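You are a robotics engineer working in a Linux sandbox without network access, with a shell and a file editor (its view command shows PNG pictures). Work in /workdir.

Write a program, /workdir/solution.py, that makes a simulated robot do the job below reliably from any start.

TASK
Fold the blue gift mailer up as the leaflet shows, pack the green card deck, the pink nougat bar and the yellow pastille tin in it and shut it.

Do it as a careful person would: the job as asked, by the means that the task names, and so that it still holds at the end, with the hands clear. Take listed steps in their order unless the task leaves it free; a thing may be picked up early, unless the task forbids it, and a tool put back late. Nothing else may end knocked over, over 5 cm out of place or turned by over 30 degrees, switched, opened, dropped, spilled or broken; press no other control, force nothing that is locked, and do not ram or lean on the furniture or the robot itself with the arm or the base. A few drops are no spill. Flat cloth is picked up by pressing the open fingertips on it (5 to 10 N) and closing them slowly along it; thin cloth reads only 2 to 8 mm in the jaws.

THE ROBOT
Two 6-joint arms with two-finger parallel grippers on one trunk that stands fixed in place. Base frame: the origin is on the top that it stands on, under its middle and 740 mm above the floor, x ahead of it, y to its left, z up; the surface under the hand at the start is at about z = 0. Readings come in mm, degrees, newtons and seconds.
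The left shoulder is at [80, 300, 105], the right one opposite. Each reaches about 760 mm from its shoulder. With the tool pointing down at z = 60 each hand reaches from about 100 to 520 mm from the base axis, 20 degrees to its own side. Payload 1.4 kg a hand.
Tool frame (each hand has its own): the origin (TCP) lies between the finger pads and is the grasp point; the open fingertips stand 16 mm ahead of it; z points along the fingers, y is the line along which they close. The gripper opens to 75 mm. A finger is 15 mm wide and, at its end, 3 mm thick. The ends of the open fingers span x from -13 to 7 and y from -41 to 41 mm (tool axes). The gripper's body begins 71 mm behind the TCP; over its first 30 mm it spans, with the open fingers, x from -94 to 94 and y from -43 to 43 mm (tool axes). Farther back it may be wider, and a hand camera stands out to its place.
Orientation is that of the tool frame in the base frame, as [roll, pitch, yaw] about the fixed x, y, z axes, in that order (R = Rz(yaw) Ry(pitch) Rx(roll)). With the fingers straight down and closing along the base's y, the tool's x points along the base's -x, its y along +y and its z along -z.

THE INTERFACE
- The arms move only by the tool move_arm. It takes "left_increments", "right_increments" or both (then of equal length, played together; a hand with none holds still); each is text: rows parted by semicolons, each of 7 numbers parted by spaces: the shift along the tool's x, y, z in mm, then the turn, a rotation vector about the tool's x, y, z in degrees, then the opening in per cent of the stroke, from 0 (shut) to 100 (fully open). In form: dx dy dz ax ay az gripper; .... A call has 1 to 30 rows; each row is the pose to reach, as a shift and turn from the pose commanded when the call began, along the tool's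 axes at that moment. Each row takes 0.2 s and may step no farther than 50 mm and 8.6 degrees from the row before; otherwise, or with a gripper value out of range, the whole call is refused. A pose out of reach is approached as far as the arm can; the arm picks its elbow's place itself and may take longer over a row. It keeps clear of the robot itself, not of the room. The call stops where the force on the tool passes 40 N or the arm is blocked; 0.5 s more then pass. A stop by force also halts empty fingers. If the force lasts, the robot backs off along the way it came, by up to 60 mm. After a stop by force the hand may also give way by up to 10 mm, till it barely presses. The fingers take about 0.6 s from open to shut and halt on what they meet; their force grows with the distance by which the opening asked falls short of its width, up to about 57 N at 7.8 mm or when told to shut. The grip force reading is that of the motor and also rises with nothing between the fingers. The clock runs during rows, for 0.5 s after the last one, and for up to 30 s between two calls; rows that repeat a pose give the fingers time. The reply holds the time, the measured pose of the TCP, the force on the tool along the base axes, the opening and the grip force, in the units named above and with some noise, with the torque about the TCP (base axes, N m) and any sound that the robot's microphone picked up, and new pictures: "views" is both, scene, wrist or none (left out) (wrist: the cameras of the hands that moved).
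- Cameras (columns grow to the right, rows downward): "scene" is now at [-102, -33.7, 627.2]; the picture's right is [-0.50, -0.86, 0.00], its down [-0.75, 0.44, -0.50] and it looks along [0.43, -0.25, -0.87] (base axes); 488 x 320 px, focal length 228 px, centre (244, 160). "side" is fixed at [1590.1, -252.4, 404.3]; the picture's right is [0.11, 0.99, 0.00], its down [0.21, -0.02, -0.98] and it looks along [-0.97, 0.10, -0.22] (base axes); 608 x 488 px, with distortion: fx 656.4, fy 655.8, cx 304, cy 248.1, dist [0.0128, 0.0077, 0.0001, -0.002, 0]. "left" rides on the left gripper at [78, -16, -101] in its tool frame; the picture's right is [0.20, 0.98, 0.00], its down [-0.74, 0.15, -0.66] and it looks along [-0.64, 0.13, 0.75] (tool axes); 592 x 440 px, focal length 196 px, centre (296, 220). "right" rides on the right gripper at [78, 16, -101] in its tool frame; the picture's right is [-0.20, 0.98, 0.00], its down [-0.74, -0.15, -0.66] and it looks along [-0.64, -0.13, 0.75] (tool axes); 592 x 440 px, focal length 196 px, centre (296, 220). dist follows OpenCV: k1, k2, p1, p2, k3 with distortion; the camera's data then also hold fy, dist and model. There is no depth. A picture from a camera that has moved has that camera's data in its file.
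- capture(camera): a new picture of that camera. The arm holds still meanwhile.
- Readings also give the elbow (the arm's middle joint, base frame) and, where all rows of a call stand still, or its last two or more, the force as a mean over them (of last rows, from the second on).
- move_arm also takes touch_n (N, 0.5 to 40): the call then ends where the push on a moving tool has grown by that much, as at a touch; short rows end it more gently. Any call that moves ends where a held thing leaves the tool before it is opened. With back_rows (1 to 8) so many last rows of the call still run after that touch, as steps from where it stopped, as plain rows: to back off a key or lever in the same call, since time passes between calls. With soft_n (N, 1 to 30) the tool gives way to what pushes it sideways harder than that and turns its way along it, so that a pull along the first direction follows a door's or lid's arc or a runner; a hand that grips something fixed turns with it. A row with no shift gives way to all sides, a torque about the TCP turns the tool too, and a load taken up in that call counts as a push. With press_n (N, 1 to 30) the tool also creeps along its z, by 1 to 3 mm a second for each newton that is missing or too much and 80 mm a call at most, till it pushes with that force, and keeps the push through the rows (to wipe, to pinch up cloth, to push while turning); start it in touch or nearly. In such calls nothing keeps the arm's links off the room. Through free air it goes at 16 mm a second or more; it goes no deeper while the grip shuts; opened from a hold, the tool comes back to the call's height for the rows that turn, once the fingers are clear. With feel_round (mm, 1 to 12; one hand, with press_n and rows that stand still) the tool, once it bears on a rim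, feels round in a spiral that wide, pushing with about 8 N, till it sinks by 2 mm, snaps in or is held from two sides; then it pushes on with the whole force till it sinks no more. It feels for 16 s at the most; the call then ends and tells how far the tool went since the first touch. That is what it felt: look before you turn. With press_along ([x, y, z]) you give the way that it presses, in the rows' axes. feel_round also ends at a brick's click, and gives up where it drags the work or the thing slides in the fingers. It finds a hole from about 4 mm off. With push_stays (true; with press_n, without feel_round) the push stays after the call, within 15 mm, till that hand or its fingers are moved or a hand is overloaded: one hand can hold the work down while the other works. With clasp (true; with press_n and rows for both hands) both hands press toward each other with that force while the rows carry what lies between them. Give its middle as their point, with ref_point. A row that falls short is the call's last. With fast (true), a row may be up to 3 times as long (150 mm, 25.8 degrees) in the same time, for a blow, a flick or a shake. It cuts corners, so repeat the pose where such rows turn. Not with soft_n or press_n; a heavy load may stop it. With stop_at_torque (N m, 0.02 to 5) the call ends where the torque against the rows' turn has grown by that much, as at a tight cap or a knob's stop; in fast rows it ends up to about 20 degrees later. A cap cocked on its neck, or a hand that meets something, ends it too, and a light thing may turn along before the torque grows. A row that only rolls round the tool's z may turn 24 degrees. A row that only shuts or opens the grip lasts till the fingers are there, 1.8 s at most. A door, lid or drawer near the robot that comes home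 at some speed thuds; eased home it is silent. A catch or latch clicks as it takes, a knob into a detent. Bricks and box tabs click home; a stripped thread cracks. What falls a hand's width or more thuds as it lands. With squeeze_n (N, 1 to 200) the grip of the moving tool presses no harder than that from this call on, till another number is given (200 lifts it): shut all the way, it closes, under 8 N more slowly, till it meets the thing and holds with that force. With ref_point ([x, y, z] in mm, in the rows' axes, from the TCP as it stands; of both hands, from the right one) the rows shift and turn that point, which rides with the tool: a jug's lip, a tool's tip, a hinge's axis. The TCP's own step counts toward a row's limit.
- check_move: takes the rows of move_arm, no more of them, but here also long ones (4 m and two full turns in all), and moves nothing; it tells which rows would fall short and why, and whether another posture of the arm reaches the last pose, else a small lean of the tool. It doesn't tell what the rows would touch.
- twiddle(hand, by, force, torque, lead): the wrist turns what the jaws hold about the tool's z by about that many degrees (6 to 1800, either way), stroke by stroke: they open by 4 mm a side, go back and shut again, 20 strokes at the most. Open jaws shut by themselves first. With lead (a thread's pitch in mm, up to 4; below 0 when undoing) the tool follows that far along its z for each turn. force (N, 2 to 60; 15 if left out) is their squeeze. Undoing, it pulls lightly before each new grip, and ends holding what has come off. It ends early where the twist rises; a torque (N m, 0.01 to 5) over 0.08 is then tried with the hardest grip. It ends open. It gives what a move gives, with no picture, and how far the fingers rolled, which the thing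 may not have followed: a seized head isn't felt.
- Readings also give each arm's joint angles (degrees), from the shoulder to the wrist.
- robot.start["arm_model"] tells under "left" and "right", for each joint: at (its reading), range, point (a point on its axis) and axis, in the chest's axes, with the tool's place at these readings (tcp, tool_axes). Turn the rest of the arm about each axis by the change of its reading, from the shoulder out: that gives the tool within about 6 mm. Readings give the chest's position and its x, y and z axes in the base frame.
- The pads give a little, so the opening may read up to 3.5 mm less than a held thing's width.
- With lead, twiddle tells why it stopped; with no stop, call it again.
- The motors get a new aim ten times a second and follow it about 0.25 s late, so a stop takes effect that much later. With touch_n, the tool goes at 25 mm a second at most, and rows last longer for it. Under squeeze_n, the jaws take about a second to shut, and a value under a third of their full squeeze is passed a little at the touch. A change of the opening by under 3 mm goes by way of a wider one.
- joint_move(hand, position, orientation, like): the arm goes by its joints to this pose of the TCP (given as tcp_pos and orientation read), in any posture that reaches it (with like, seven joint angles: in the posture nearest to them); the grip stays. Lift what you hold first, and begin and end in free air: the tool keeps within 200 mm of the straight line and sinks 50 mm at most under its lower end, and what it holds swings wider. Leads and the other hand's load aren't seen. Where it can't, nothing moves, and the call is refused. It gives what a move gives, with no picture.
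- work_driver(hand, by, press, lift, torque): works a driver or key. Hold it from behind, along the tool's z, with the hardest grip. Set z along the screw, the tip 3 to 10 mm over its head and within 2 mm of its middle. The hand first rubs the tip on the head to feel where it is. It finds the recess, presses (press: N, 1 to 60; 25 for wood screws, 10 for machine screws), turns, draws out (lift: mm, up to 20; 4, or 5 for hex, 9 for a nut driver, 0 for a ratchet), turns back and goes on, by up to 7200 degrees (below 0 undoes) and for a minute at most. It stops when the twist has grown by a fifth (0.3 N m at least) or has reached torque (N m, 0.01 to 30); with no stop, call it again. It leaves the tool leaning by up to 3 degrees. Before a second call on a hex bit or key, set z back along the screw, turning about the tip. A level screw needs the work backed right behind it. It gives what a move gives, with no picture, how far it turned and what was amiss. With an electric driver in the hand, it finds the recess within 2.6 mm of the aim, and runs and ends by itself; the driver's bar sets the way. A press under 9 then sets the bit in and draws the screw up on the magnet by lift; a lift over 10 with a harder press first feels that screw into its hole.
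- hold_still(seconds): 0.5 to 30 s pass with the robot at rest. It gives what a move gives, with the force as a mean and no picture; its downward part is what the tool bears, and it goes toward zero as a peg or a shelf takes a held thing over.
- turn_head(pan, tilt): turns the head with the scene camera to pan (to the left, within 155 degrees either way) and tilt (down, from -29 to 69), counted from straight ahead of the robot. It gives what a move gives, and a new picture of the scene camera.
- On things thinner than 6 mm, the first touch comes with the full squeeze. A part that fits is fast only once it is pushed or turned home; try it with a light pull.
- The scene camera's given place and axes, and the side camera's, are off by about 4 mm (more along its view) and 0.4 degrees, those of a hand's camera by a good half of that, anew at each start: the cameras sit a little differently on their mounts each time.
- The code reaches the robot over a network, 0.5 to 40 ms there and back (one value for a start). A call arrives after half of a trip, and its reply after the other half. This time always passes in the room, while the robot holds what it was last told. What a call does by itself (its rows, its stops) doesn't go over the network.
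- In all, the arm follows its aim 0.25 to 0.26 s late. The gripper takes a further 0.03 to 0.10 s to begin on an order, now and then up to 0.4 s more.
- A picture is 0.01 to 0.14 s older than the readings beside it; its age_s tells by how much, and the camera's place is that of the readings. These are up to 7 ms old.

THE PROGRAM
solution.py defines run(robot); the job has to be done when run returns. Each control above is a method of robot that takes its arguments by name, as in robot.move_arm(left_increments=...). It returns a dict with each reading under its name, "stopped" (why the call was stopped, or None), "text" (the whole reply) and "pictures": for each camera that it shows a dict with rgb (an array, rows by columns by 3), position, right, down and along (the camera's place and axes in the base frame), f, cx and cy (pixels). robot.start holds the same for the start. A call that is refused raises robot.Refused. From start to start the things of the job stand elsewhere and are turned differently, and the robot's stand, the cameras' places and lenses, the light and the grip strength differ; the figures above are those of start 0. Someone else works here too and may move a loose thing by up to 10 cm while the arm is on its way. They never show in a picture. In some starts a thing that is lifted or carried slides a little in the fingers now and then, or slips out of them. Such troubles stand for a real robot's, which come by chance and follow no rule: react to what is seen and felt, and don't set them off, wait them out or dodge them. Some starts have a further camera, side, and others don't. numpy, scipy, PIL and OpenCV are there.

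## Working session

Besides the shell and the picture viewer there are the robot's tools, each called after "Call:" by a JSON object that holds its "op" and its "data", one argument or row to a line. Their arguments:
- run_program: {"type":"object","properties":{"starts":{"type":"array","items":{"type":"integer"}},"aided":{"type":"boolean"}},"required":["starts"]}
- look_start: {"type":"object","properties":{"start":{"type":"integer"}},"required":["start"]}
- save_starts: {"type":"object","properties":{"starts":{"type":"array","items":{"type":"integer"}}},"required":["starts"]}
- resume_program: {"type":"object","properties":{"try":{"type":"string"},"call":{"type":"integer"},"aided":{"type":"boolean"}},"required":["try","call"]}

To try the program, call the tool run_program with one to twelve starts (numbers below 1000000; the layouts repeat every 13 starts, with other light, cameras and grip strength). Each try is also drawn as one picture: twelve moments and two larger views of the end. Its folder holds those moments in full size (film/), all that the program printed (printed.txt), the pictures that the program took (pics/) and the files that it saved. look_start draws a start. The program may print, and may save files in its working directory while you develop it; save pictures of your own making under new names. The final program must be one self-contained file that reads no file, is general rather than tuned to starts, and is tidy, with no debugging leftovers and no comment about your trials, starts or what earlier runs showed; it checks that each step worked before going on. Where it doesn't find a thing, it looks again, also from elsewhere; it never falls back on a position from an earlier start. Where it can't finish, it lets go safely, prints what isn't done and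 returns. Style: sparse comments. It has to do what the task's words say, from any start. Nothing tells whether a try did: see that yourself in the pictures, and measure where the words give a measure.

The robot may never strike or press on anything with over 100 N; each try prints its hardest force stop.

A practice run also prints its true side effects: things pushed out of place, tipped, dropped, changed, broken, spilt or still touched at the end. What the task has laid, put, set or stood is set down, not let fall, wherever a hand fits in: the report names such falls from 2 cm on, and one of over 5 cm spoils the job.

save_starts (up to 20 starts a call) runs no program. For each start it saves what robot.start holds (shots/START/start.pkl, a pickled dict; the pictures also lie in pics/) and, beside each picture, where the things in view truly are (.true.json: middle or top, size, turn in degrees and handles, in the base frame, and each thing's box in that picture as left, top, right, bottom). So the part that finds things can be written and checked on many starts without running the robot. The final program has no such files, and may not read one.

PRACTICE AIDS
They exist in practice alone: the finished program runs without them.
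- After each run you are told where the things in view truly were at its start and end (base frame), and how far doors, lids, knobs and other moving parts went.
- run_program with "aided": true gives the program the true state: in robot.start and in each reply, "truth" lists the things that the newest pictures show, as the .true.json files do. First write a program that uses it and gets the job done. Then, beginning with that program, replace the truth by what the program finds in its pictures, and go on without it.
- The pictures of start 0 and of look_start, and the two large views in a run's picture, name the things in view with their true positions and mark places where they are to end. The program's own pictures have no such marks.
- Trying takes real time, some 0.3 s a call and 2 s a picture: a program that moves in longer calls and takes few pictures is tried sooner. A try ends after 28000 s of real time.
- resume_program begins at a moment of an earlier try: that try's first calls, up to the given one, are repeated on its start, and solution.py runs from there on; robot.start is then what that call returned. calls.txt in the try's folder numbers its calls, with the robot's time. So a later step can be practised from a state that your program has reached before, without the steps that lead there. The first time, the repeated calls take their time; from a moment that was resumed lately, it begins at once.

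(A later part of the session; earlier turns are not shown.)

```bash
cd /workdir && cat src/c_rig.py
```

```text
# ---------------------------------------------------------------- moving

# A goal is a pose, reached on a straight line, or six joint angles, or None to stay.
Step = namedtuple("Step", "goal opening speed wait", defaults=(None, None, 100, 0))
ROW = 0.2
STIFFNESS = 1000 * np.array([300, 400, 440, 60, 18, 15])
REST = np.array([-25.0, -20, 112, 72, 90, 0])


def tool(tip, azimuth, lean=0.0, spin=0.0):
    """A hand whose fingers lean from straight down towards the azimuth. With no spin its camera is on top."""
    return shift(*tip) @ turn(azimuth * Z) @ turn(-lean * Y) @ turn(180 * X) @ turn(spin * Z)


def mirrored(hand, pose):
    """The left hand's counterpart of a right hand's pose in the mailer's frame."""
    return pose if hand == "right" else np.diag([-1, 1, 1, 1]) @ pose @ np.diag([1, -1, 1, 1])


FINGER_BALLS = np.array([[0, 1, -4, 4], [-4, 2, -16, 8], [-3, 3, -31, 8], [-20, 3, -31, 8], [-5, 6, -49, 11],
                         [-22, 6, -49, 11], [-39, 6, -51, 11], [-7, 10, -69, 14], [-32, 10, -69, 14],
                         [-57, 10, -70, 14], [-81, 10, -79, 14]], float)
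PALM_BALLS = np.array([[x, y, -95, 20] for x in (-79, -56, -32, -9) for y in (-26, 0, 26)]
                      + [[-45, 0, z, 35] for z in (-130, -158, -186)] + [[20, 0, -132, 15], [45, 0, -132, 15]], float)


def arm_balls(hand, q, tip, opening):
    """Spheres that fill a hand and its arm; those of the fingers come first."""
    finger = FINGER_BALLS + [0, opening / 2, 0, 0]
    balls = np.vstack([finger, finger * [1, -1, 1, 1], PALM_BALLS, [83, 16 * SIGN[hand], -127, 28]])
    chain = links(hand, q)
    arm = [apply(chain[3], [(0, 0, -WRIST), (20, 0, -35)]),
           apply(chain[1], [(-60, 0, z) for z in range(0, 250, 50)]),
           apply(chain[0], [(0, 0, z) for z in range(0, 270, 53)])]
    return np.vstack([np.c_[apply(tip, balls[:, :3]), balls[:, 3]], np.c_[np.vstack(arm), np.full(13, 38)]])


def slab(pose, corners):
    low, high = corners.min(0), corners.max(0)
    return pose @ shift(*(low + high) / 2), (high - low) / 2


FEET = np.array([[0, 0, 0], *[shoulder(hand) * [1, 1, 0] for hand in HANDS]])
BODY = [slab(turn(-12 * Y), cuboid((-22, 22), (-22, 22), (0, 600))),
        *[slab(shift(*foot), cuboid((-42, 42), (-42, 42), (0, 140))) for foot in FEET[1:]]]


class Rig:
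    """The robot with what it believes about itself and the things round it."""

    def __init__(self, robot):
        self.robot, self.reply, self.belief = robot, dict(robot.start), Belief()
        self.asked = {hand: self.joints(hand) for hand in HANDS}
        self.openings = {hand: self.width(hand) for hand in HANDS}
        self.adrift = set(HANDS)
        self.fixtures = list(BODY)
        self.items, self.loads, self.packed = {}, {}, []
        self.table = None
        self.clicks = 0
        self.random = np.random.default_rng(0)

    def joints(self, hand):
        return np.delete(self.reply[hand + "_joint angles"], 2)

    def width(self, hand):
        return self.reply[hand + "_opening"]

    def force(self, hand):
        return np.array(self.reply[hand + "_contact_force"])

    def pose(self, hand):
        return self.belief.hand(hand, self.joints(hand))

    def goal(self, hand):
        return self.belief.hand(hand, self.asked[hand])

    def call(self, control, **arguments):
        """Uses one of the robot's controls and returns the views that come with the reply."""
        reply = getattr(self.robot, control)(**arguments)
        self.reply = {**{key: self.reply[key] for key in self.robot.start}, **reply}
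        self.clicks += "click" in reply["text"]
        state = [{hand: read(hand) for hand in HANDS} for read in (self.joints, self.width)]
        return [self.belief.mount(View(name, picture, *state))
                for name, picture in (reply.get("pictures") or {}).items() if name in PART]

    def look(self, *cameras):
        return [view for camera in cameras for view in self.call("capture", camera=camera)]

    def rows(self, plans):
        """Joint angles and openings, row by row; the hands take their n-th steps together."""
        rows = {hand: [(self.asked[hand], self.openings[hand])] for hand in plans}
        for steps in itertools.zip_longest(*plans.values(), fillvalue=Step()):
            courses, count = [], 1
            for hand, step in zip(plans, steps):
                course = self.course(hand, rows[hand][-1][0], step.goal)
                marks = [links(hand, course(share))[4] for share in np.linspace(0, 1, 7)]
                for a, b in zip(marks, marks[1:]):
                    way = max(norm((b - a)[:3, 3]), min(5.8, step.speed / 20) * norm(turn_of(inv(a) @ b)))
                    count = max(count, int(np.ceil(6 * way / (step.speed * ROW))))
                courses.append(course)
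            for hand, step, course in zip(plans, steps, courses):
                opening = rows[hand][-1][1]
                change = 0 if step.opening is None else step.opening - opening
                levels = max(1, abs(change) // 3.2)
                rows[hand] += [(course(i / count), opening + change * np.ceil(levels * i / count) / levels)
                               for i in range(1, count + 1)]
                rows[hand] += rows[hand][-1:] * round(max(s.wait for s in steps) / ROW)
        return rows

    def course(self, hand, q, goal):
        if goal is None or goal.ndim == 1:
            return lambda share: q if goal is None else q + share * (goal - q)
        start = self.belief.hand(hand, q)

        def straight(share):
            joints, margin = self.belief.aim(hand, blend(start, goal, share))
            if margin < 0:
                raise Trouble(f"the {hand} hand cannot reach its place {joints}")
            return joints
        return straight

    def move(self, plans, **options):
        """Plays lists of steps by hand. Returns whether a touch that was asked for ended them."""
        rows = self.rows(plans)
        for first in range(1, min(map(len, rows.values())), 30):
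            texts = {}
            for hand in plans:
                back, lines = inv(links(hand, self.asked[hand])[4] @ TIP_TO_TCP), []
                for self.asked[hand], self.openings[hand] in rows[hand][first:first + 30]:
                    change = back @ links(hand, self.asked[hand])[4] @ TIP_TO_TCP
                    grip = np.clip(100 * self.openings[hand] / STROKE, 0, 100)
                    lines.append(" ".join(f"{value:.3f}" for value in (*change[:3, 3], *turn_of(change), grip)))
                texts[hand + "_increments"] = "; ".join(lines)
            self.call("move_arm", **texts, **options)
            if self.reply["stopped"] or any("out of reach" in key for key in self.reply):
                self.asked.update({hand: self.joints(hand) for hand in plans})
                self.adrift.update(plans)
                if self.reply["stopped"] and "touch_n" in options:
                    return True
                raise Trouble(f"a move ended early: {self.reply['stopped'] or 'out of reach'}")
        return False

    def go(self, hand, *steps, **options):
        return self.move({hand: steps}, **options)

    def anchor(self, hand):
        """Makes the robot's commanded pose known again after a stop."""
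        if hand in self.adrift:
            tcp = links(hand, self.asked[hand])[4] @ TIP_TO_TCP
            angles = Rotation.from_matrix(tcp[:3, :3]).as_euler("xyz", degrees=True)
            self.call("joint_move", hand=hand, position=tcp[:3, 3].tolist(), orientation=angles.tolist())
            self.adrift.remove(hand)

    def obstacles(self, panels=None, skip=()):
        panels = self.belief.panels() if panels is None else panels
        return (self.fixtures + [slab(panels[name], PANELS[name][3]) for name in panels if name not in skip]
                + [slab(pose, item_corners(name)) for name, pose in self.items.items() if name not in skip])

    def room(self, hand, opening, obstacles=None, other_q=None, floor=0.0):
        """A function that tells how clear of everything an arm is at given joint angles."""
        other = OTHER[hand]
        other_q = self.asked[other] if other_q is None else other_q
        theirs = arm_balls(other, other_q, self.belief.hand(other, other_q), self.openings[other])
        slabs = [(shift(z=floor - 500), [2000, 2000, 500])] + (self.obstacles() if obstacles is None else obstacles)
        backs, halves = inv([pose for pose, _ in slabs]), np.array([half for _, half in slabs])

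        def clearance(q):
            tip = self.belief.hand(hand, q)
            balls = arm_balls(hand, q, tip, opening)[:-6]
            if hand in self.loads:
                load = cuboid((-0.4, 0, 0.4), (-0.35, 0.35), (0,)) * ITEMS[self.loads[hand]]
                balls = np.vstack([balls, np.c_[apply(tip, load), np.full(len(load), 16)]])
            local = balls[:, :3] @ backs[:, :3, :3].transpose(0, 2, 1) + backs[:, None, :3, 3]
            gaps = np.vstack([norm(np.maximum(abs(local) - halves[:, None], 0), axis=2),
                              norm(balls[:, :3] - theirs[:, None, :3], axis=2) - theirs[:, 3:]])
            return min((gaps - balls[:, 3]).min(), 2 * body_gap(hand, q) + 4)
        return clearance

    def route(self, hand, end, clearance):
        """Joint angles to pass through on a clear way to the end."""
        start = self.asked[hand]
        needs = [(q, clearance(q) - 3) for q in (start, end)]

        def free(q):
            return clearance(q) > min(14, *(need + abs(q - near).max() / 4 for near, need in needs))

        def open_way(a, b):
            shares = np.linspace(0, 1, 3 + int((abs(b - a) * [2, 2, 2, 1.3, 1, 0.7]).max() / 4))[1:-1]
            return all(free(a + share * (b - a)) for share in self.random.permutation(shares))

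        if open_way(start, end):
            return [end]
        trees = [[[start]], [[end]]]
        for attempt in range(1500):
            spread = min(1.5, 0.3 + attempt / 100) * np.array([20, 18, 18, 22, 22, 25])
            via = start + self.random.uniform() * (end - start) + self.random.normal([0, -0.7, 0, 0, 0, 0]) * spread
            via = np.clip(via, np.maximum(LOW + 4, [-70, -30, 40, -90, 0, -120]), HIGH - 4)
            if not free(via):
                continue
            joined = [next((way + [via] for way in sorted(tree, key=lambda w: norm(w[-1] - via) + 30 * len(w))[:3]
                            if open_way(way[-1], via)), None) for tree in trees]
            if all(joined):
                return joined[0][1:] + joined[1][-2::-1]
            for tree, way in zip(trees, joined):
                tree += [way] if way else []
        raise Trouble(f"the {hand} hand finds no clear way")

    def travel(self, hand, goal, opening=None):
        """Goes through free air to a pose or to joint angles."""
        end, margin = (goal, 1) if goal.ndim == 1 else self.belief.aim(hand, goal)
        if margin < 0:
            raise Trouble(f"the {hand} hand cannot reach its place")
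        opening = self.openings[hand] if opening is None else opening
        if abs(end - self.asked[hand]).max() < 0.01 and opening == self.openings[hand]:
            return
        way = self.route(hand, end, self.room(hand, self.width(hand) if hand in self.loads else opening))
        self.go(hand, Step(opening=opening), *[Step(q, speed=220) for q in way])
        self.anchor(hand)

    def ease(self, hand, poses, clearance=None):
        """The least of the joint margins and clearances at these poses."""
        least = np.inf
        for pose in poses:
            q, margin = self.belief.aim(hand, pose)
            least = min(least, 2 * margin, clearance(q) if clearance and margin > 0 else 2 * body_gap(hand, q) + 4)
            if least < -10:
                break
        return least

    def best(self, options, score, enough=10):
        """The first option that scores enough, or else the one that scores most."""
        scored = []
        for option in options:
            scored.append((score(option), option))
            if scored[-1][0] >= enough:
                break
        if not scored:
            raise Trouble("there is no room to work")
        return max(scored, key=lambda pair: pair[0])

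    def pushing(self, hand, pose, force, point=(0, 0, 0)):
        """The pose to ask of the soft arm so that it stays at a pose while a point of the hand exerts a force."""
        q = self.belief.aim(hand, pose)[0]
        slopes = [apply(links(hand, q + d)[4] - links(hand, q)[4], point) / 0.01 for d in 0.01 * np.eye(6)]
        return self.belief.hand(hand, q + np.degrees(np.degrees(slopes @ np.asarray(force)) / STIFFNESS))

    def press(self, hand, pose, level, force):
        """Lowers the fingertips from just above a pose onto a surface till they push with about that force."""
        idle, tips = self.force(hand)[2], cuboid((-5, 5), np.array([-1, 1]) * (self.width(hand) / 2 + 1.5), (0,))
        pose = shift(z=level - apply(pose, tips)[:, 2].min()) @ pose
        for depth in range(0, 21, 3):
            self.go(hand, Step(self.pushing(hand, shift(z=-depth) @ pose, -8 * Z), speed=40))
            if self.force(hand)[2] - idle > 5 and (self.pose(hand) - self.goal(hand))[2, 3] > 2:
                break
        else:
            raise Trouble(f"the {hand} hand feels nothing under it")
        q = self.joints(hand)
        self.belief.learn(hand, lambda e: apply(self.belief.hand(hand, q, e), tips)[:, 2].min() - level, 0.6)
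        self.go(hand, Step(self.pushing(hand, pose, -force * Z), speed=40))
```

```bash
cd /workdir && cat src/b_see.py
```

```text
# ---------------------------------------------------------------- pictures

def outline_samples():
    points, normals, owners = [], [], []
    for index, (_, _, _, outline) in enumerate(PANELS.values()):
        for a, b in zip(outline, np.roll(outline, -1, 0)):
            length = norm(b - a)
            for along in np.linspace(2.5, length - 2.5, int(length / 5)):
                points.append(a + (b - a) * along / length)
                normals.append(np.cross(b - a, Z) / length)
                owners.append(index)
    return np.array(points), np.array(normals), np.array(owners)


def hangs_on(panel, crease):
    return panel is not None and (panel == crease or hangs_on(PANELS[panel][0], crease))


SAMPLES, NORMALS, OWNERS = outline_samples()
CARRIES = np.array([[hangs_on(panel, crease) for crease in CREASES] for panel in PANELS])


def twist(values):
    return shift(*values[:3]) @ turn(values[3:6])


def sample(image, pixels, outside=0.0):
    return ndimage.map_coordinates(image, [pixels[..., 1], pixels[..., 0]], order=1, cval=outside, output=float)


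class View:
    """A picture with the state of the arms when it was taken."""

    def __init__(self, name, picture, joints, openings):
        self.name, self.joints, self.openings = name, joints, openings
        self.rgb = np.asarray(picture["rgb"], np.float32)
        self.focal, self.centre = picture["f"], np.array([picture["cx"], picture["cy"]]) - 0.5
        self.given = shift(*picture["position"])
        axes = np.column_stack([picture["right"], picture["down"], picture["along"]])
        self.given[:3, :3] = Rotation.from_matrix(axes).as_matrix()
        self.pose = self.given
        self.hidden = self.colour = self.tint = self.blue = None

    def balance(self, grey):
        self.colour = cv2.GaussianBlur(self.rgb, (0, 0), 0.7) * (grey.mean() / grey).astype(np.float32)
        red, _, blue = cv2.split(self.colour)
        self.tint = blue - red
        self.blue = np.clip((self.tint / (blue + red + 20) - 0.13) / 0.12, 0, 1)

    def colours_at(self, points, image):
        """Colours of these points, and which of them are in sight."""
        pixels = self.project(points)
        return np.stack([sample(plane, pixels) for plane in cv2.split(image)], -1), sample(self.hidden, pixels, 1) == 0

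    def project(self, points):
        local = (points - self.pose[:3, 3]) @ self.pose[:3, :3]
        return self.centre + self.focal * local[..., :2] / np.maximum(local[..., 2:], 1)

    def cover(self, shapes):
        """Mask of the pixels that these convex shapes take up."""
        mask = np.zeros(self.rgb.shape[:2], np.uint8)
        for corners in shapes:
            depth = (corners - self.pose[:3, 3]) @ self.pose[:3, 2] - 15
            if depth.min() < 0:
                i, j = np.nonzero(np.outer(depth > 0, depth < 0))
                cuts = corners[i] + (corners[j] - corners[i]) * (depth[i] / (depth[i] - depth[j]))[:, None]
                corners = np.vstack([corners[depth > 0], cuts])
            if len(corners):
                hull = cv2.convexHull(np.round(16 * self.project(corners)).astype(np.int32))
                cv2.fillConvexPoly(mask, hull, 1, shift=4)
        return mask

    def card(self, poses):
        return self.cover([apply(poses[name], PANELS[name][3]) for name in PANELS])


ARM_SPREAD = np.r_[1, 1.2, 1.2, 2, 2, 2, [0.4] * 6, [0.4] * 3, 10, 6, 6, 0.4, 0.4, 0.1,
                   2, 2, 2, 1, 1, 1, 2, 2, 2, 0.2, 0.2, 0.2]
HEAD_SPREAD = np.r_[3, 3, 6, 0.4, 0.4, 0.4]
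VIEW_SPREAD = np.r_[0.7, 0.7, 0.7, 0.15, 0.15, 0.15]
PART = {"left": slice(0, 33), "right": slice(33, 66), "scene": slice(66, 72)}
PLACE, ANGLES = slice(72, 75), slice(75, 91)


class Belief:
    """Kalman estimate of the errors of arms and cameras, the mailer's place and its crease angles."""

    def __init__(self):
        spread = np.r_[ARM_SPREAD, ARM_SPREAD, HEAD_SPREAD, 10, 10, 3, [0.1] * len(CREASES)]
        self.mean, self.cov = np.zeros(len(spread)), np.diag(spread ** 2)
        self.greys = {name: [] for name in PART}

    @property
    def box(self):
        return planar(*self.mean[PLACE])

    @property
    def angles(self):
        return dict(zip(CREASES, self.mean[ANGLES]))

    def panels(self, changes=None):
        return fold({**self.angles, **(changes or {})}, self.box)

    def assume(self, index, value, spread):
        self.mean[index] = value
        self.cov[index], self.cov[:, index] = 0, 0
        self.cov[index, index] = spread ** 2

    def expect(self, crease, angle, spread):
        self.assume(ANGLES.start + CREASES.index(crease), angle, spread)

    def expect_box(self, pose, spread):
        for i, value in enumerate((*pose[:2, 3], heading(pose[:, 0]))):
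            self.assume(PLACE.start + i, value, spread if i < 2 else spread / 2.5)

    def hand(self, hand, q, errors=None):
        """Where a hand truly is when its joints read q."""
        e = self.mean[PART[hand]] if errors is None else errors
        fore = sin(q[1] + q[2] - 14)
        load = np.r_[0, e[12:15] * [sin(q[1]) + 0.6 * fore, fore, sin(q[1:4].sum())], 0, 0]
        tip = links(hand, q + e[:6] + e[6:12] * np.radians(q - [50, 0, 120, 40, 90, 0]) + load)[4]
        return shift(*e[15:18]) @ turn(e[18:21], shoulder(hand)) @ tip @ twist(e[21:27])

    def aim(self, hand, pose):
        """The joint angles to ask for so that the hand truly gets to a pose, and their margin."""
        asked = pose
        for _ in range(3):
            q, _ = solve(hand, asked)
            asked = links(hand, q)[4] @ inv(self.hand(hand, q)) @ pose
        return solve(hand, asked)

    def camera(self, view, errors):
        if view.name == "scene":
            return view.given @ twist(errors)
        q = view.joints[view.name]
        return self.hand(view.name, q, errors) @ inv(links(view.name, q)[4]) @ view.given @ twist(errors[27:])

    def camera_slopes(self, view):
        errors = self.mean[PART[view.name]]
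        back = inv(self.camera(view, errors))
        moves = [back @ self.camera(view, errors + step) for step in 0.01 * np.eye(len(errors))]
        return np.array([[*m[:3, 3], *np.degrees([m[2, 1], m[0, 2], m[1, 0]])] for m in moves]).T / 0.01

    def mount(self, view):
        """Gives a view its corrected pose and the mask of what the robot hides."""
        view.pose = self.camera(view, self.mean[PART[view.name]])
        shapes = []
        for hand in HANDS:
            q = view.joints[hand]
            tip = self.hand(hand, q)
            parts = hand_shapes(hand, view.openings[hand])
            shapes += [apply(tip, part) for part in (parts[:-2] if hand == view.name else parts)]
            shapes += [part + self.mean[PART[hand]][15:18] for part in arm_shapes(hand, q)]
        shapes.append(cuboid((-50, 45), (-45, 45), (0, 15)))
        margin = 3 if view.name == "scene" else 11
        view.hidden = cv2.dilate(view.cover(shapes), np.ones((margin, margin), np.uint8))
        colours, seen = view.colours_at(GRID[40:120:2, 70:230:2], view.rgb)
        seen &= (colours.min(-1) > 70) & (colours.max(-1) < np.minimum(1.3 * colours.min(-1), 253))
        if seen.sum() > 100:
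            self.greys[view.name].append(np.median(colours[seen] / colours[seen].mean(1, keepdims=True), 0))
        view.balance(np.median(self.greys[view.name] or [np.ones(3)], 0))
        return view

    def contour(self, view):
        """Pixels on the mailer's silhouette, their normals, and their slopes by camera and mailer."""
        poses = self.panels()
        stack = np.array(list(poses.values()))[OWNERS]
        up, points = stack[:, :3, 2], np.einsum("nij,nj->ni", stack[:, :3, :3], SAMPLES) + stack[:, :3, 3]
        facing = np.sign(((view.pose[:3, 3] - points) * up).sum(1))[:, None]
        points = points + PIVOT * facing * up
        pixels = view.project(points)
        along = view.project(points + np.cross(up, np.einsum("nij,nj->ni", stack[:, :3, :3], NORMALS))) - pixels
        weight = np.clip(norm(along, axis=1), 0, 1)
        normals = facing * along[:, ::-1] * [-1, 1] / (norm(along, axis=1)[:, None] + 1e-9)
        local, card = apply(inv(view.pose), points), view.card(poses)
        gap = (1.5 + 2 * view.focal / np.maximum(local[:, 2:], 30)) * normals
        keep = ((local[:, 2] > 30) & (sample(view.hidden, pixels, 1) == 0) & (sample(card, pixels - gap) > 0.5)
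                & (sample(card, pixels + gap, 1) < 0.5) & (sample(card, pixels + 2 * gap, 1) < 0.5))
        points, local, normals = points[keep], local[keep], normals[keep]
        slope = view.focal / local[:, 2:] * np.c_[normals, -(normals * local[:, :2]).sum(1) / local[:, 2]]
        by_camera = -np.c_[slope, np.radians(np.cross(local, slope))]
        slope = slope @ view.pose[:3, :3].T
        hinges = [(self.box[:3, 3], Z)]
        hinges += [(apply(poses[c], PANELS[c][1]), poses[c][:3, :3] @ PANELS[c][2]) for c in CREASES]
        by_turns = np.radians([np.cross(points - point, slope) @ axis for point, axis in hinges]).T
        by_turns[:, 1:] *= CARRIES[OWNERS[keep]]
        return pixels[keep], normals, weight[keep], by_camera, np.c_[slope[:, :2], by_turns]

    @staticmethod
    def edge_offsets(view, pixels, normals, reach):
        """How far along each normal the blue ends in the picture, and where that was found."""
        offsets = np.arange(-np.ceil(reach.max()) - 5, np.ceil(reach.max()) + 5.1, 0.5)
        lines = pixels[:, None] + normals[:, None] * offsets[:, None]
        blue = ndimage.uniform_filter1d(sample(view.blue, lines), 5, axis=1)
        blind = ndimage.maximum_filter1d(sample(view.hidden, lines, 1), 9, axis=1) > 0
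        drop = (np.roll(blue, 4, 1) - np.roll(blue, -4, 1)) * ~blind * (abs(offsets) <= reach[:, None])
        rows, best = np.arange(len(pixels)), (drop - 0.25 * abs(offsets) / reach[:, None]).argmax(1)
        fall = -np.gradient(sample(view.tint, lines), axis=1) * (abs(offsets - offsets[best, None]) <= 2.5)
        fall = np.maximum(fall - 0.5 * fall.max(1, keepdims=True), 0)
        found = (drop[rows, best] > 0.6) & (fall.sum(1) > 0)
        return (fall * offsets).sum(1) / (fall.sum(1) + 1e-9), found

    def fit(self, views):
        """Takes in the mailer's edges in these views. Returns the share of them that matched."""
        size = len(self.mean)
        prior = np.diag(np.r_[np.zeros(size), np.tile(VIEW_SPREAD, len(views)) ** 2])
        prior[:size, :size] = self.cov
        start = np.r_[self.mean, np.zeros(6 * len(views))]
        state, stiffness = start.copy(), inv(prior)
        chains = [self.camera_slopes(view) for view in views]
        for scale in (2.5, 2.5, 1.7, 1.1, 0.7, 0.4, 0.2, 0.1, 0):
            matrix, pull, matched, total = stiffness.copy(), stiffness @ (start - state), 0, 1e-9
            for k, (view, chain) in enumerate(zip(views, chains)):
                own = slice(size + 6 * k, size + 6 * k + 6)
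                view.pose = self.camera(view, self.mean[PART[view.name]]) @ twist(state[own])
                pixels, normals, weight, by_camera, by_mailer = self.contour(view)
                if not len(pixels):
                    continue
                slopes = np.zeros((len(pixels), len(state)))
                slopes[:, PART[view.name]], slopes[:, own] = by_camera @ chain, by_camera
                slopes[:, PLACE.start:size] = by_mailer
                reach = 2.5 + scale * np.minimum(np.sqrt((slopes @ prior * slopes).sum(1)), 16)
                miss, found = self.edge_offsets(view, pixels, normals, reach)
                matched, total = matched + weight @ found, total + weight.sum()
                weight = weight * found / (1 + (4 * miss / reach) ** 2) / (0.5 + reach / 4) ** 2
                matrix += slopes.T @ (weight[:, None] * slopes)
                pull += slopes.T @ (weight * miss)
            state += np.linalg.solve(matrix, pull)
            self.mean = state[:size].copy()
        self.cov = inv(matrix)[:size, :size]
        return matched / total

    def learn(self, hand, measure, spread):
        """Takes in that measure(errors of this arm) should be zero."""
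        errors = self.mean[PART[hand]]
        miss = np.atleast_1d(measure(errors))
        slopes = np.zeros((len(miss), len(self.mean)))
        slopes[:, PART[hand]] = np.array([measure(errors + d) - miss for d in 0.01 * np.eye(len(errors))]).T / 0.01
        gain = self.cov @ slopes.T @ inv(slopes @ self.cov @ slopes.T + spread ** 2 * np.eye(len(miss)))
        self.mean, self.cov = self.mean - gain @ miss, self.cov - gain @ slopes @ self.cov


CELL = 5.0
GRID = np.stack([*np.meshgrid(np.arange(-200, 800, CELL), np.arange(-750, 750, CELL), indexing="ij"),
                 np.zeros((200, 300))], -1)


def cells(points):
    """Column and row of points in maps laid out like GRID."""
    return (np.asarray(points)[..., :2] - GRID[0, 0, :2])[..., ::-1] / CELL


def find_blank(view):
    """Best place of the flat blank in a view of the table, and the share of it that shows blue."""
    pixels = view.project(GRID + CARD * Z)
    votes = ((2 * sample(view.blue, pixels) - 1) * (1 - sample(view.hidden, pixels, 1))).astype(np.float32)
    best = []
    for yaw in range(0, 360, 4):
        stencil = np.zeros((131, 131), np.float32)
        for _, _, _, outline in PANELS.values():
            corners = 65 + apply(turn(yaw * Z), outline)[:, 1::-1] / CELL
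            cv2.fillConvexPoly(stencil, np.round(corners).astype(np.int32), 1)
        score = cv2.filter2D(votes, -1, stencil / stencil.sum(), borderType=cv2.BORDER_CONSTANT)
        best.append((score.max(), *GRID.reshape(-1, 3)[score.argmax(), :2], yaw))
    share, *place = max(best)
    return planar(*place), share


def agreement(views, panels):
    """How much more blue than other colours shows where these panels would be."""
    return sum(((2 * view.blue - 1) * (view.card(panels) > view.hidden)).sum() for view in views)


def find_moved(view, belief):
    """Best place of the mailer, folded as it is, within a hand's length of where it was."""
    if abs(belief.mean[ANGLES]).max() < 20:
        return find_blank(view)[0]
    best = belief.box
    for steps, yaws in ((range(-120, 121, 20), range(-30, 31, 10)), (range(-15, 16, 5), range(-9, 10, 3))):
        best = max((best @ planar(*change) for change in itertools.product(steps, steps, yaws)),
                   key=lambda box: agreement([view], fold(belief.angles, box)))
    return best


def find_fingertips(belief, views):
    """Corrects a hand camera's place by where the open fingertips show in its pictures."""
    view, zoom, size = views[-1], 4, 24
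    hand, q = view.name, view.joints[view.name]
    light = np.mean([np.log(v.rgb.max(2) + 10) for v in views], 0)
    corners = np.array([(5, s * (view.openings[hand] / 2 + 0.7), 0) for s in (1, -1)])

    def predict(errors, points=corners):
        view.pose = belief.camera(view, errors)
        return view.project(apply(belief.hand(hand, q, errors), points))

    errors, seen = belief.mean[PART[hand]], []
    for apex, shape in zip(predict(errors), hand_shapes(hand, view.openings[hand])[:4:2]):
        patch = sample(light, apex + np.stack(np.meshgrid(*[np.arange(-size, size, 1 / zoom)] * 2), -1))
        finger = np.zeros((28 * zoom, 28 * zoom), np.float32)
        cv2.fillConvexPoly(finger, cv2.convexHull(np.int32(np.round(zoom * (predict(errors, shape) - apex + 14)))), 1)
        stencil = cv2.GaussianBlur(finger, (0, 0), 1.5 * zoom) - finger
        score = cv2.matchTemplate(patch.astype(np.float32), stencil - stencil.mean(), cv2.TM_CCORR)
        seen.append(apex + np.array(cv2.minMaxLoc(score)[3]) / zoom + 14 - size)
    moved = seen - predict(errors)
    if norm(moved[0] - moved[1]) < 5:
        belief.learn(hand, lambda e: (predict(e) - seen).ravel(), 0.6)
    return moved


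# Hue range, least saturation and least brightness of each item's colour.
HUES = {"green card deck": (115, 172, 0.22, 25), "pink nougat bar": (322, 362, 0.14, 60),
        "yellow pastille tin": (39, 64, 0.3, 60)}


def item_corners(name):
    return cuboid((-0.5, 0.5), (-0.5, 0.5), (0, 1)) * ITEMS[name]


def item_mask(view, name):
    low, high, saturation, brightness = HUES[name]
    h, s, v = cv2.split(cv2.cvtColor(view.colour, cv2.COLOR_RGB2HSV))
    return (((h - low) % 360 < high - low) & (s > saturation) & (v > brightness)).astype(np.uint8)


def find_item(view, name, level=0.0):
    """Pose of an item that lies at this height in a view, or None."""
    length, width, height = ITEMS[name]
    mask = item_mask(view, name)
    count, labels = cv2.connectedComponents(cv2.dilate(mask, np.ones((3, 3), np.uint8)))
    plain = (np.ptp(view.colour, axis=2) < 0.14 * view.colour.max(2)) | (view.blue > 0.5)
    best, least = None, 0.7
    for label in np.nonzero(np.bincount(labels[mask > 0], minlength=count) > 25)[0]:
        hull = cv2.convexHull(np.argwhere((labels == label) & (mask > 0))[:, ::-1].astype(np.int32))
        rays = np.c_[(hull[:, 0] - view.centre) / view.focal, np.ones(len(hull))] @ view.pose[:3, :3].T
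        if rays[:, 2].max() > -0.15:
            continue
        ground = view.pose[:2, 3] + rays[:, :2] * (level + height / 2 - view.pose[2, 3]) / rays[:, 2:]
        middle, sides, yaw = cv2.minAreaRect(ground.astype(np.float32))
        if not (0.6 * length < max(sides) < length + 35 and 0.6 * width < min(sides) < width + 35):
            continue
        blob = cv2.fillConvexPoly(np.zeros_like(mask), hull, 1)
        ring = cv2.dilate(blob, np.ones((11, 11), np.uint8)) > cv2.dilate(blob, np.ones((5, 5), np.uint8))
        if plain[ring].mean() < 0.5:
            continue
        rim = np.argwhere((blob > cv2.erode(blob, np.ones((3, 3), np.uint8))) & (mask > view.hidden))[:, ::-1]
        if len(rim) < 0.3 * cv2.arcLength(hull, True):
            continue
        rim = rim[::1 + len(rim) // 150]
        scale = np.sqrt(blob.sum())

        def misfit(place):
            edge = cv2.convexHull(view.project(apply(planar(*place), item_corners(name))).astype(np.float32))[:, 0]
            normals = (np.roll(edge, -1, 0) - edge)[:, ::-1] * [1, -1]
            normals /= norm(normals, axis=1)[:, None]
            outside = (rim @ normals.T - (edge * normals).sum(1)).max(1) + 0.5
            return np.log1p((outside / (1 + 0.02 * scale)) ** 2).mean()

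        for start in ([*middle, yaw], [*middle, yaw + 90]):
            simplex = start + np.vstack([np.zeros(3), 6 * np.eye(3)])
            found = minimize(misfit, start, method="Nelder-Mead", options={"initial_simplex": simplex, "xatol": 0.1})
            if found.fun < least:
                best, least = shift(z=level) @ planar(*found.x), found.fun
    return best


# The leaflet's face in a frame under the middle of its lower edge, with y to its back.
LEAFLET_HALF = np.array([210.0, 152, 6])
LEAFLET_FACE = turn(55 * X) @ shift(y=LEAFLET_HALF[1])


def find_leaflet(view, panels):
    """Pose of the leaflet's face, known by its nine bluish drawings on cream paper, or None."""
    warmth = -view.tint / (view.colour[..., 0] + view.colour[..., 2] + 1)
    paper = (warmth > 0.02) & (warmth < 0.11) & (view.colour[..., 0] > 80)
    ink = (warmth < -0.04) > cv2.dilate(view.card(panels), np.ones((5, 5), np.uint8))
    drawings = cuboid((-134, 0, 134), (-104, -14, 70), (0,))
    between = cuboid((-198, -67, 67, 198), (-142, -58, 26, 108), (0,))
    around = np.vstack([cuboid((-222, 222), (-120, 0, 120), (0,)), cuboid((-170, 0, 170), (-164, 164), (0,))])
    place = np.array([250.0, 0, 180])
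    for span, step, blur in (((400, 600, 180), (16, 16, 6), 3), ((24, 24, 6), (3, 3, 1), 2)):
        xs, ys, yaws = (np.arange(p - r, p + r, d) for p, r, d in zip(place, span, step))
        origins = cuboid(xs, ys, (0,))[:, None]

        def share(mask, spots):
            mask = cv2.GaussianBlur(np.float32(mask > view.hidden), (0, 0), blur)
            return np.array([sample(mask, view.project(origins + apply(turn(yaw * Z) @ LEAFLET_FACE, spots))).mean(1)
                             for yaw in yaws])

        scores = share(ink, drawings) * (share(paper, between) - 0.7 * share(paper, around))
        i, j = np.unravel_index(scores.argmax(), scores.shape)
        place = np.r_[origins[j, 0, :2], yaws[i]]
    return planar(*place) @ LEAFLET_FACE if scores.max() > 0.1 else None


def find_table(views, panels):
    """Map of how far each cell lies inside the table's plain grey top."""
    top = np.zeros(GRID.shape[:2], bool)
    for view in views:
        colours, seen = view.colours_at(GRID, view.colour)
        smooth = ndimage.morphological_gradient(np.log(colours.mean(2) + 5), 3) < 0.12
        top |= ndimage.binary_opening(seen & smooth & (np.ptp(colours, axis=2) < 0.08 * colours.max(2)), np.ones((5, 5)))
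    card = sample(views[0].card(panels), views[0].project(GRID)) > 0
    labels, _ = ndimage.label(top | ndimage.binary_dilation(card, iterations=6))
    top &= np.isin(labels, labels[card | (norm(GRID, axis=2) < 150)])
    hull = cv2.convexHull(np.argwhere(top | card)[:, ::-1].astype(np.int32))
    return CELL * ndimage.distance_transform_edt(cv2.fillConvexPoly(np.zeros(labels.shape, np.uint8), hull, 1))
```

```bash
cd /workdir && cat src/d_start.py src/e_fold.py src/h_run.py
```

```text
# ---------------------------------------------------------------- finding and shifting things

HEAD = (0, 62)
SLIDE_DRAG = 5.0
WORK_AREA = [(110, -190), (310, -190), (310, 300), (110, 300)]
FLAT = np.vstack([SAMPLES[::3], cuboid(range(-60, 61, 40), range(-100, 281, 40), (PIVOT,))])


def survey(rig):
    """Draws the arms back and finds the blank, the table, the leaflet and the items."""
    rig.move({hand: [Step(np.r_[rig.asked[hand][0], REST[1:]], STROKE, 200), Step(REST, speed=200)] for hand in HANDS})
    for hand in HANDS:
        rig.anchor(hand)
    view = locate_blank(rig)
    leaflet = find_leaflet(view, rig.belief.panels())
    if leaflet is not None:
        pan = np.clip(heading((leaflet - view.pose)[:, 3]), -120, 120)
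        leaflet = find_leaflet(rig.call("turn_head", pan=pan, tilt=HEAD[1])[0], rig.belief.panels())
        rig.call("turn_head", pan=HEAD[0], tilt=HEAD[1])
    if leaflet is not None:
        rig.fixtures.append((leaflet @ shift(z=-60), LEAFLET_HALF + 60 * Z))
    views = [view]
    for hand in HANDS:
        calibrate(rig, hand)
        views += rig.look("scene")
        rig.travel(hand, REST)
    note_items(rig, [rig.belief.mount(view) for view in views])
    rig.table = find_table(views, rig.belief.panels())


def locate_blank(rig):
    for pan, tilt in (HEAD, (-35, 55), (35, 55)):
        view, = rig.call("turn_head", pan=pan, tilt=tilt)
        pose, share = find_blank(view)
        rig.belief.expect_box(pose, 10)
        if share > 0.35 and rig.belief.fit([view]) > 0.6:
            if (pan, tilt) != HEAD:
                rig.call("turn_head", pan=HEAD[0], tilt=HEAD[1])
            return view
    raise Trouble("the mailer is not in sight")


def check(rig, *cameras, moved=0.0):
    """Brings the mailer's place and angles up to date, searching wider if it is not where it was."""
    belief, views = rig.belief, rig.look(*cameras)
    belief.cov[PLACE, PLACE] += np.diag([1, 1, 0.16]) * moved ** 2
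    before = belief.mean.copy(), belief.cov.copy()
    if belief.fit(views) < 0.55:
        belief.mean, belief.cov = before
        head = [view for view in views if view.name == "scene"] or rig.look("scene")
        belief.expect_box(find_moved(belief.mount(head[0]), belief), 8)
        if belief.fit(head) < 0.5:
            raise Trouble("the mailer is not as it should be")
        belief.fit(views)
    return views


def calibrate(rig, hand):
    """Learns an arm's errors from pictures of the blank taken in different postures."""
    edges = apply(rig.belief.box, SAMPLES[::10])
    clearance, options, views = rig.room(hand, STROKE, floor=35), [], []
    for x, y, z, azimuth, lean, spin in rig.random.uniform((-200, -200, 70, 0, 0, 0), (200, 200, 130, 360, 40, 360),
                                                           (2500, 6)):
        pose = tool(edges.mean(0) + [x, y, z], azimuth, lean, spin)
        rays = apply(inv(pose), edges) - [77, 0, -117]
        worth = ((rays @ [-0.64, 0, 0.75] > 0.68 * norm(rays, axis=1)) / norm(rays, axis=1)).sum()
        options.append((worth, pose))
    options = [(worth, solve(hand, pose)[0]) for worth, pose in sorted(options, key=lambda option: -option[0])[:1000]
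               if rig.ease(hand, [pose], clearance) > 12]
    for _ in options[:3]:
        taken = [REST] + [view.joints[hand] for view in views]
        rig.travel(hand, max(options, key=lambda o: o[0] ** 2 * min(100, *norm(o[1] - taken, axis=1)))[1])
        views += check(rig, hand)
    if views:
        find_fingertips(rig.belief, views)
        note_items(rig, [rig.belief.mount(view) for view in views])


def note_items(rig, views):
    for view, name in itertools.product(views, ITEMS):
        pose = None if name in rig.packed else find_item(view, name)
        if pose is not None:
            rig.items[name] = pose


def seek(rig, name):
    """Looks for an item with the head, and then with the hands' cameras all round."""
    rig.items.pop(name, None)
    for swing in (REST[0], -60, 10, 45):
        for hand in HANDS:
            joints = np.r_[swing, REST[1:]]
            if rig.room(hand, STROKE)(joints) > 5:
                rig.travel(hand, joints, STROKE)
        for camera in ("scene", *HANDS):
            note_items(rig, rig.look(camera))
            if name in rig.items:
                return
    raise Trouble(f"the {name} is not in sight")


GRIP_HEIGHT = 4.0
GRASPS = [tool(GRIP_HEIGHT * Z, azimuth, lean, 180) for lean in (0, 15, -15, 30) for azimuth in (0, 180)]


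def handling_ease(rig, hand, name, pose):
    if solve(hand, pose)[1] < -5:
        return -100
    clearance = rig.room(hand, ITEMS[name][1] + 12, rig.obstacles(skip=[name]), REST, floor=-20)
    return rig.ease(hand, [shift(z=height) @ pose for height in (12, 60)], clearance)


def pick(rig, name, hands=HANDS):
    """Takes an item off the table. Returns the hand and its pose in the item's frame."""
    width = ITEMS[name][1]
    for _ in range(6):
        if name not in rig.items:
            seek(rig, name)
        pose = rig.items[name]
        near = sorted(hands, key=lambda hand: norm(pose[:3, 3] - shoulder(hand)))
        _, (hand, grasp) = rig.best(itertools.product(near, GRASPS),
                                    lambda option: handling_ease(rig, option[0], name, pose @ option[1]))
        rig.travel(OTHER[hand], REST)
        rig.travel(hand, shift(z=55) @ pose @ grasp, STROKE)
        seen = find_item(rig.look(hand)[0], name)
        if seen is None:
            del rig.items[name]
            continue
        rig.items[name] = seen = seen @ turn(180 * Z * (seen[:, 0] @ pose[:, 0] < 0))
        if norm((seen - pose)[:3, 3]) > 25 or rig.ease(hand, [seen @ grasp, shift(z=50) @ seen @ grasp]) < 0:
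            hands = HANDS
            continue
        rig.go(hand, Step(shift(z=25) @ seen @ grasp, min(STROKE, width + 22)), Step(seen @ grasp, speed=60, wait=0.2),
               Step(opening=0, wait=1), Step(shift(z=50) @ seen @ grasp), squeeze_n=30)
        del rig.items[name]
        if holds(rig, hand, name):
            rig.loads[hand] = name
            return hand, grasp
        rig.go(hand, Step(opening=STROKE))
    raise Trouble(f"the {name} could not be picked up")


def holds(rig, hand, name):
    return abs(rig.width(hand) - ITEMS[name][1] + 1) < 6


def set_down(rig, hand, pose, above, gap):
    """Carries a hand's load to a pose and lets go there. Returns whether it got there."""
    name = rig.loads[hand]
    try:
        rig.travel(hand, shift(z=above) @ pose)
        if holds(rig, hand, name):
            rig.go(hand, Step(shift(z=12) @ pose), Step(shift(z=-1.5) @ pose, speed=30))
    except Trouble:
        if holds(rig, hand, name):
            raise
    arrived = holds(rig, hand, name)
    del rig.loads[hand]
    rig.go(hand, Step(opening=ITEMS[name][1] + gap, wait=0.6), Step(shift(z=above) @ pose if arrived else None))
    return arrived


def inside_table(rig, points):
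    return sample(rig.table, cells(points))


def fixture_gap(rig, points):
    return min([norm(np.maximum(abs(apply(inv(pose), points)) - half, 0), axis=1).min()
                for pose, half in rig.fixtures[len(BODY):]], default=np.inf)


def distances(outlines):
    free = np.ones(GRID.shape[:2], np.uint8)
    for outline in outlines:
        cv2.fillConvexPoly(free, cv2.convexHull(np.int32(np.round(cells(outline)))), 0)
    return CELL * ndimage.distance_transform_edt(free)


def set_aside(rig, name, outlines):
    """Puts an item on a free spot of the table outside these outlines."""
    corners, origin = item_corners(name), rig.items[name]
    away = distances(outlines + [cuboid((-45, 45), (-45, 45), (0,)) + foot for foot in FEET]
                     + [apply(pose, item_corners(other)) for other, pose in rig.items.items() if other != name])
    rim = cuboid((-0.5, 0, 0.5), (-0.5, 0.5), (0,)) * ITEMS[name]
    spots = GRID[::4, ::4][(away[::4, ::4] > 45) & (rig.table[::4, ::4] > 45)]
    spots = spots[np.argsort(norm(spots - origin[:3, 3], axis=1) - 4 * np.minimum(inside_table(rig, spots), 120))]
    places = [planar(x, y, yaw) for x, y, _ in spots for yaw in range(0, 360, 30)]
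    places = [place for place in places if sample(away, cells(apply(place, rim)), 99).min() > 25
              and fixture_gap(rig, apply(place, corners)) > 15]

    def choose(hands, grasp):
        return rig.best(itertools.product(places, hands), lambda o: handling_ease(rig, o[1], name, o[0] @ grasp))[1]

    hands = [hand for hand in HANDS if any(handling_ease(rig, hand, name, origin @ grasp) > 4 for grasp in GRASPS)]
    hand, grasp = pick(rig, name, choose(hands or HANDS, GRASPS[0])[1:])
    place, _ = choose([hand], grasp)
    if set_down(rig, hand, place @ grasp, 50, 16):
        rig.items[name] = place


def clear_area(rig, boxes):
    """Sets aside the items that lie in the work area or where the flat blank would be at any of these poses."""
    outlines = [WORK_AREA] + [apply(box, panel[3]) for box in boxes for panel in PANELS.values()]
    away = distances(outlines)
    for name in list(ITEMS) * 3:
        if name not in rig.items:
            seek(rig, name)
        if sample(away, cells(apply(rig.items[name], item_corners(name))), 99).min() < 15:
            set_aside(rig, name, outlines)


def slide_way(rig, goal):
    """Poses on a way for the flat blank that keeps it off the leaflet, the robot's feet and the table's edge."""
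    start = rig.belief.box

    def way(bow):
        return [shift(*4 * share * (1 - share) * bow) @ blend(start, goal, share) for share in np.linspace(0, 1, 17)]

    def cost(bow):
        sweep = np.array([apply(box, FLAT) for box in way(bow)])
        total = norm(bow) / 2 + 40 * sum(norm(sweep - pose[:3, 3], axis=2).min() < 70 for pose in rig.items.values())
        for box, points in zip(way(bow), sweep):
            total += 5 * max(0, 25 - fixture_gap(rig, points)) + max(0, 70 - norm(points - FEET[:, None], axis=2).min())
            total += 3 * max(0, 90 - inside_table(rig, apply(box, [30 * Y]))[0])
        return total

    return way(min(cuboid(range(-120, 121, 30), range(-120, 121, 30), (0,)), key=cost))


def dabbing(hand, point):
    """A pose that presses a fingertip on a point from straight under the wrist, as far as reach allows."""
    reach = (point - shoulder(hand))[:2]
    return tool(point, heading(reach), np.interp(norm(reach), (170, 260, 450, 620), (0, 12, 12, 35)), 180)


def best_stroke(rig, way):
    """Poses by hand for the longest part of a way along which two fingertips can lead the blank."""
    spots = [(0, 0), (0, -95), (0, 100), (0, 180), (0, 265)]
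    spots += [(s * x, y) for x, y in ((130, 0), (210, 0), (112, -88), (112, 88), (110, 185)) for s in (1, -1)]
    tracks = {}
    for hand, spot in itertools.product(HANDS, spots):
        clearance = rig.room(hand, 0, rig.fixtures, REST, floor=-20)
        tracks[hand, spot] = list(itertools.takewhile(
            lambda pose: (inside_table(rig, pose[None, :3, 3])[0] > 25
                          and rig.ease(hand, [pose, shift(z=40) @ pose], clearance) > 8),
            [dabbing(hand, apply(box, [*spot, CARD])) for box in way]))

    def stroke(pair):
        def apart(poses):
            clearance = rig.room("left", 0, [], rig.belief.aim("right", poses[1])[0], floor=-50)
            return norm((poses[0] - poses[1])[:3, 3]) > 400 or clearance(rig.belief.aim("left", poses[0])[0]) > 20
        return list(itertools.takewhile(apart, zip(*[tracks[key] for key in zip(HANDS, pair)])))

    pairs = sorted(itertools.permutations(spots, 2), key=lambda pair: -norm(np.subtract(*pair)))
    _, pair = rig.best([pair for pair in pairs if norm(np.subtract(*pair)) > 200], lambda p: len(stroke(p)), len(way))
    return dict(zip(HANDS, zip(*stroke(pair))))


def slide(rig, goal):
    """Slides the flat blank to a pose with a fingertip of each hand pressed on it."""
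    for _ in range(8):
        miss = inv(rig.belief.box) @ goal
        if norm(miss[:3, 3]) < 10 and abs(turn_of(miss)[2]) < 3:
            return
        way = slide_way(rig, goal)
        clear_area(rig, way)
        tracks, plans = best_stroke(rig, way), {}
        if len(tracks.get("left", ())) < 2:
            break
        for hand in HANDS:
            if rig.ease(OTHER[hand], tracks[OTHER[hand]][:1], rig.room(OTHER[hand], 0, [], floor=-50)) < 30:
                rig.travel(hand, REST)
        for hand in HANDS:
            rig.travel(hand, shift(z=35) @ tracks[hand][0], 0)
        check(rig, *HANDS, moved=1)
        if norm((rig.belief.box - way[0])[:3, 3]) > 10:
            continue
        for hand, poses in tracks.items():
            rig.press(hand, poses[0], CARD, 7)
            pulls = [SLIDE_DRAG * (b - a)[:3, 3] / (norm((b - a)[:3, 3]) + 0.1) for a, b in zip(poses, poses[1:])]
            plans[hand] = [Step(rig.pushing(hand, pose, pull - 8 * Z), speed=70) for pose, pull in zip(poses[1:], pulls)]
        rig.move(plans)
        rig.move({hand: [Step(poses[-1]), Step(shift(z=40) @ poses[-1])] for hand, poses in tracks.items()})
        rig.belief.expect_box(way[len(plans["left"])], 12)
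        check(rig, "scene", *HANDS)
    raise Trouble("the blank could not be slid to where both hands reach it")


# ---------------------------------------------------------------- folding

# Where the mailer stands while each side is folded.
STATION = {"right": planar(210, 60, -90), "left": planar(210, -60, -90)}
PINS = [tool((x, 38, CARD + 3), azimuth, lean, spin) for x, lean in ((-15, 30), (-50, 15))
        for spin in (90, 135, 45) for azimuth in (0, -25)]
WALK_OPENING = 44


def on_front(finger, angle, under, yaw, roll, lean):
    """A right hand with one finger against the front wall, its tip reaching that far under the wall's edge."""
    pose = turn(yaw * Z) @ turn(roll * Y) @ tool((0, 0, 0), 90, lean)
    radius, under = (73, under) if angle + lean < 90 else (73 - under, 0)
    point = apply(fold({"front": angle})["front"], (42 + 23 * finger, -54 - radius, 0))
    return shift(*point) @ pose @ shift(-5, -finger * (WALK_OPENING / 2 + 1), under)


def front_course():
    """Poses and pushes by which one fingertip lifts the edge by friction and the other gets under it and folds it."""
    at = on_front
    landing = shift(y=-4) @ at(-1, 0, 0, -5, -2, 0)
    walk = [(at(-1, 0, -0.6, -5, -2, 0), 7), (at(-1, 5, -1, -5, 2, 0), 7), (at(-1, 12, -1, -5, 16, 3), 7),
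            (at(1, 12, 12, 10, 16, 8), 7), (at(1, 24, 12, 10, 4, 10), 5)]
    arc = [(at(1, angle, 12, np.interp(angle, (24, 90), (10, 0)), 0, np.interp(angle, (80, 120), (10, 3))),
            np.interp(angle, (24, 70), (5, 2))) for angle in range(36, 137, 10)]
    return landing, walk, arc


def pin_ease(rig, box, hand):
    """The best way for the other hand to pin the base while this one folds the front wall, with its ease."""
    other, (landing, walk, arc) = OTHER[hand], front_course()
    poses = [box @ mirrored(hand, pose) for pose, _ in [(shift(z=25) @ landing, 0)] + walk[3:0:-1] + arc[::5]]
    ease = rig.ease(hand, poses, rig.room(hand, WALK_OPENING, rig.fixtures, REST, floor=-20))
    if ease < 0:
        return ease - 20, PINS[0]
    wall = [slab(fold({"front": 137}, box)["front"], PANELS["front"][3])] + rig.fixtures
    rooms = [rig.room(other, 0, wall, rig.belief.aim(hand, pose)[0], floor=-20) for pose in poses[::-3]]
    room, pin = rig.best(PINS, lambda pin: rig.ease(other, [shift(z=z) @ box @ mirrored(hand, pin) for z in (0, 30)],
                                                    lambda q: min(room(q) for room in rooms)), 17)
    return min(ease, room), pin


def flat_place(rig):
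    """A pose for the blank at which one hand can pin it and the other fold its front wall, and that hand."""
    def ease(option):
        box = option[0]
        gap = min(fixture_gap(rig, apply(box, FLAT)) - 2, inside_table(rig, apply(box, PANELS["base"][3])).min() - 10)
        return gap - 90 if gap < 10 else pin_ease(rig, *option)[0]

    places = sorted(itertools.product(range(180, 281, 20), range(-140, 261, 20)), key=lambda p: abs(p[0] - 205) + abs(p[1]))
    return rig.best([(planar(x, y, -90), hand) for x, y in places for hand in HANDS], ease, 12)[1]


def fold_front(rig, hand):
    belief, other = rig.belief, OTHER[hand]

    def place(pose):
        return belief.box @ mirrored(hand, pose)

    _, pin = pin_ease(rig, belief.box, hand)
    landing, walk, arc = front_course()
    rig.travel(hand, REST)
    rig.travel(other, shift(z=30) @ place(pin), 0)
    check(rig, other, "scene", moved=1)
    rig.go(other, Step(shift(z=6) @ place(pin)))
    rig.press(other, place(pin), CARD, 18)

    def steps(course, speed):
        return [Step(rig.pushing(hand, place(pose), push * belief.box[:3, 1]), speed=speed) for pose, push in course]

    for _ in range(5):
        rig.travel(hand, place(shift(0, -5, 25) @ landing), WALK_OPENING)
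        check(rig, hand, moved=1)
        rig.go(hand, Step(shift(z=5) @ place(landing), speed=60))
        rig.press(hand, place(landing), 0, 0)
        rig.go(hand, *steps(walk, 25))
        if gauge(rig, "front", (0, 40), hand) > 16:
            break
        rig.go(hand, Step(place(shift(0, -10, 25) @ landing)))
    else:
        raise Trouble("no finger got under the front wall")
    rig.go(hand, *steps(arc, 60), Step(wait=4))
    gauge(rig, "front", (100, 140), hand)
    rig.go(hand, *steps(arc[:2:-1], 100), Step(place(shift(0, -12, 18) @ arc[3][0])))
    gauge(rig, "front", (0, 100), hand, other)


def gauge(rig, crease, span, *cameras):
    """Measures a crease's angle, which may be anywhere in a span."""
    belief, views = rig.belief, rig.look(*cameras)
    angle = max(np.arange(span[0], span[1] + 1, 4), key=lambda a: agreement(views, belief.panels({crease: a})))
    belief.expect(crease, angle, 4)
    belief.cov[PLACE, PLACE] += np.diag([4, 4, 0.6])
    belief.fit(views)
    return belief.angles[crease]


def raise_front(rig):
    goal, hand = flat_place(rig)
    slide(rig, goal)
    fold_front(rig, hand)


STAGES = [("find the mailer", survey), ("fold the front wall up", raise_front)]


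def run(robot):
    rig = Rig(robot)
    for index, (_, stage) in enumerate(STAGES):
        try:
            stage(rig)
        except (Trouble, robot.Refused) as trouble:
            print(f"Stopped because {trouble}. Not done: " + "; ".join(name for name, _ in STAGES[index:]))
            return
```

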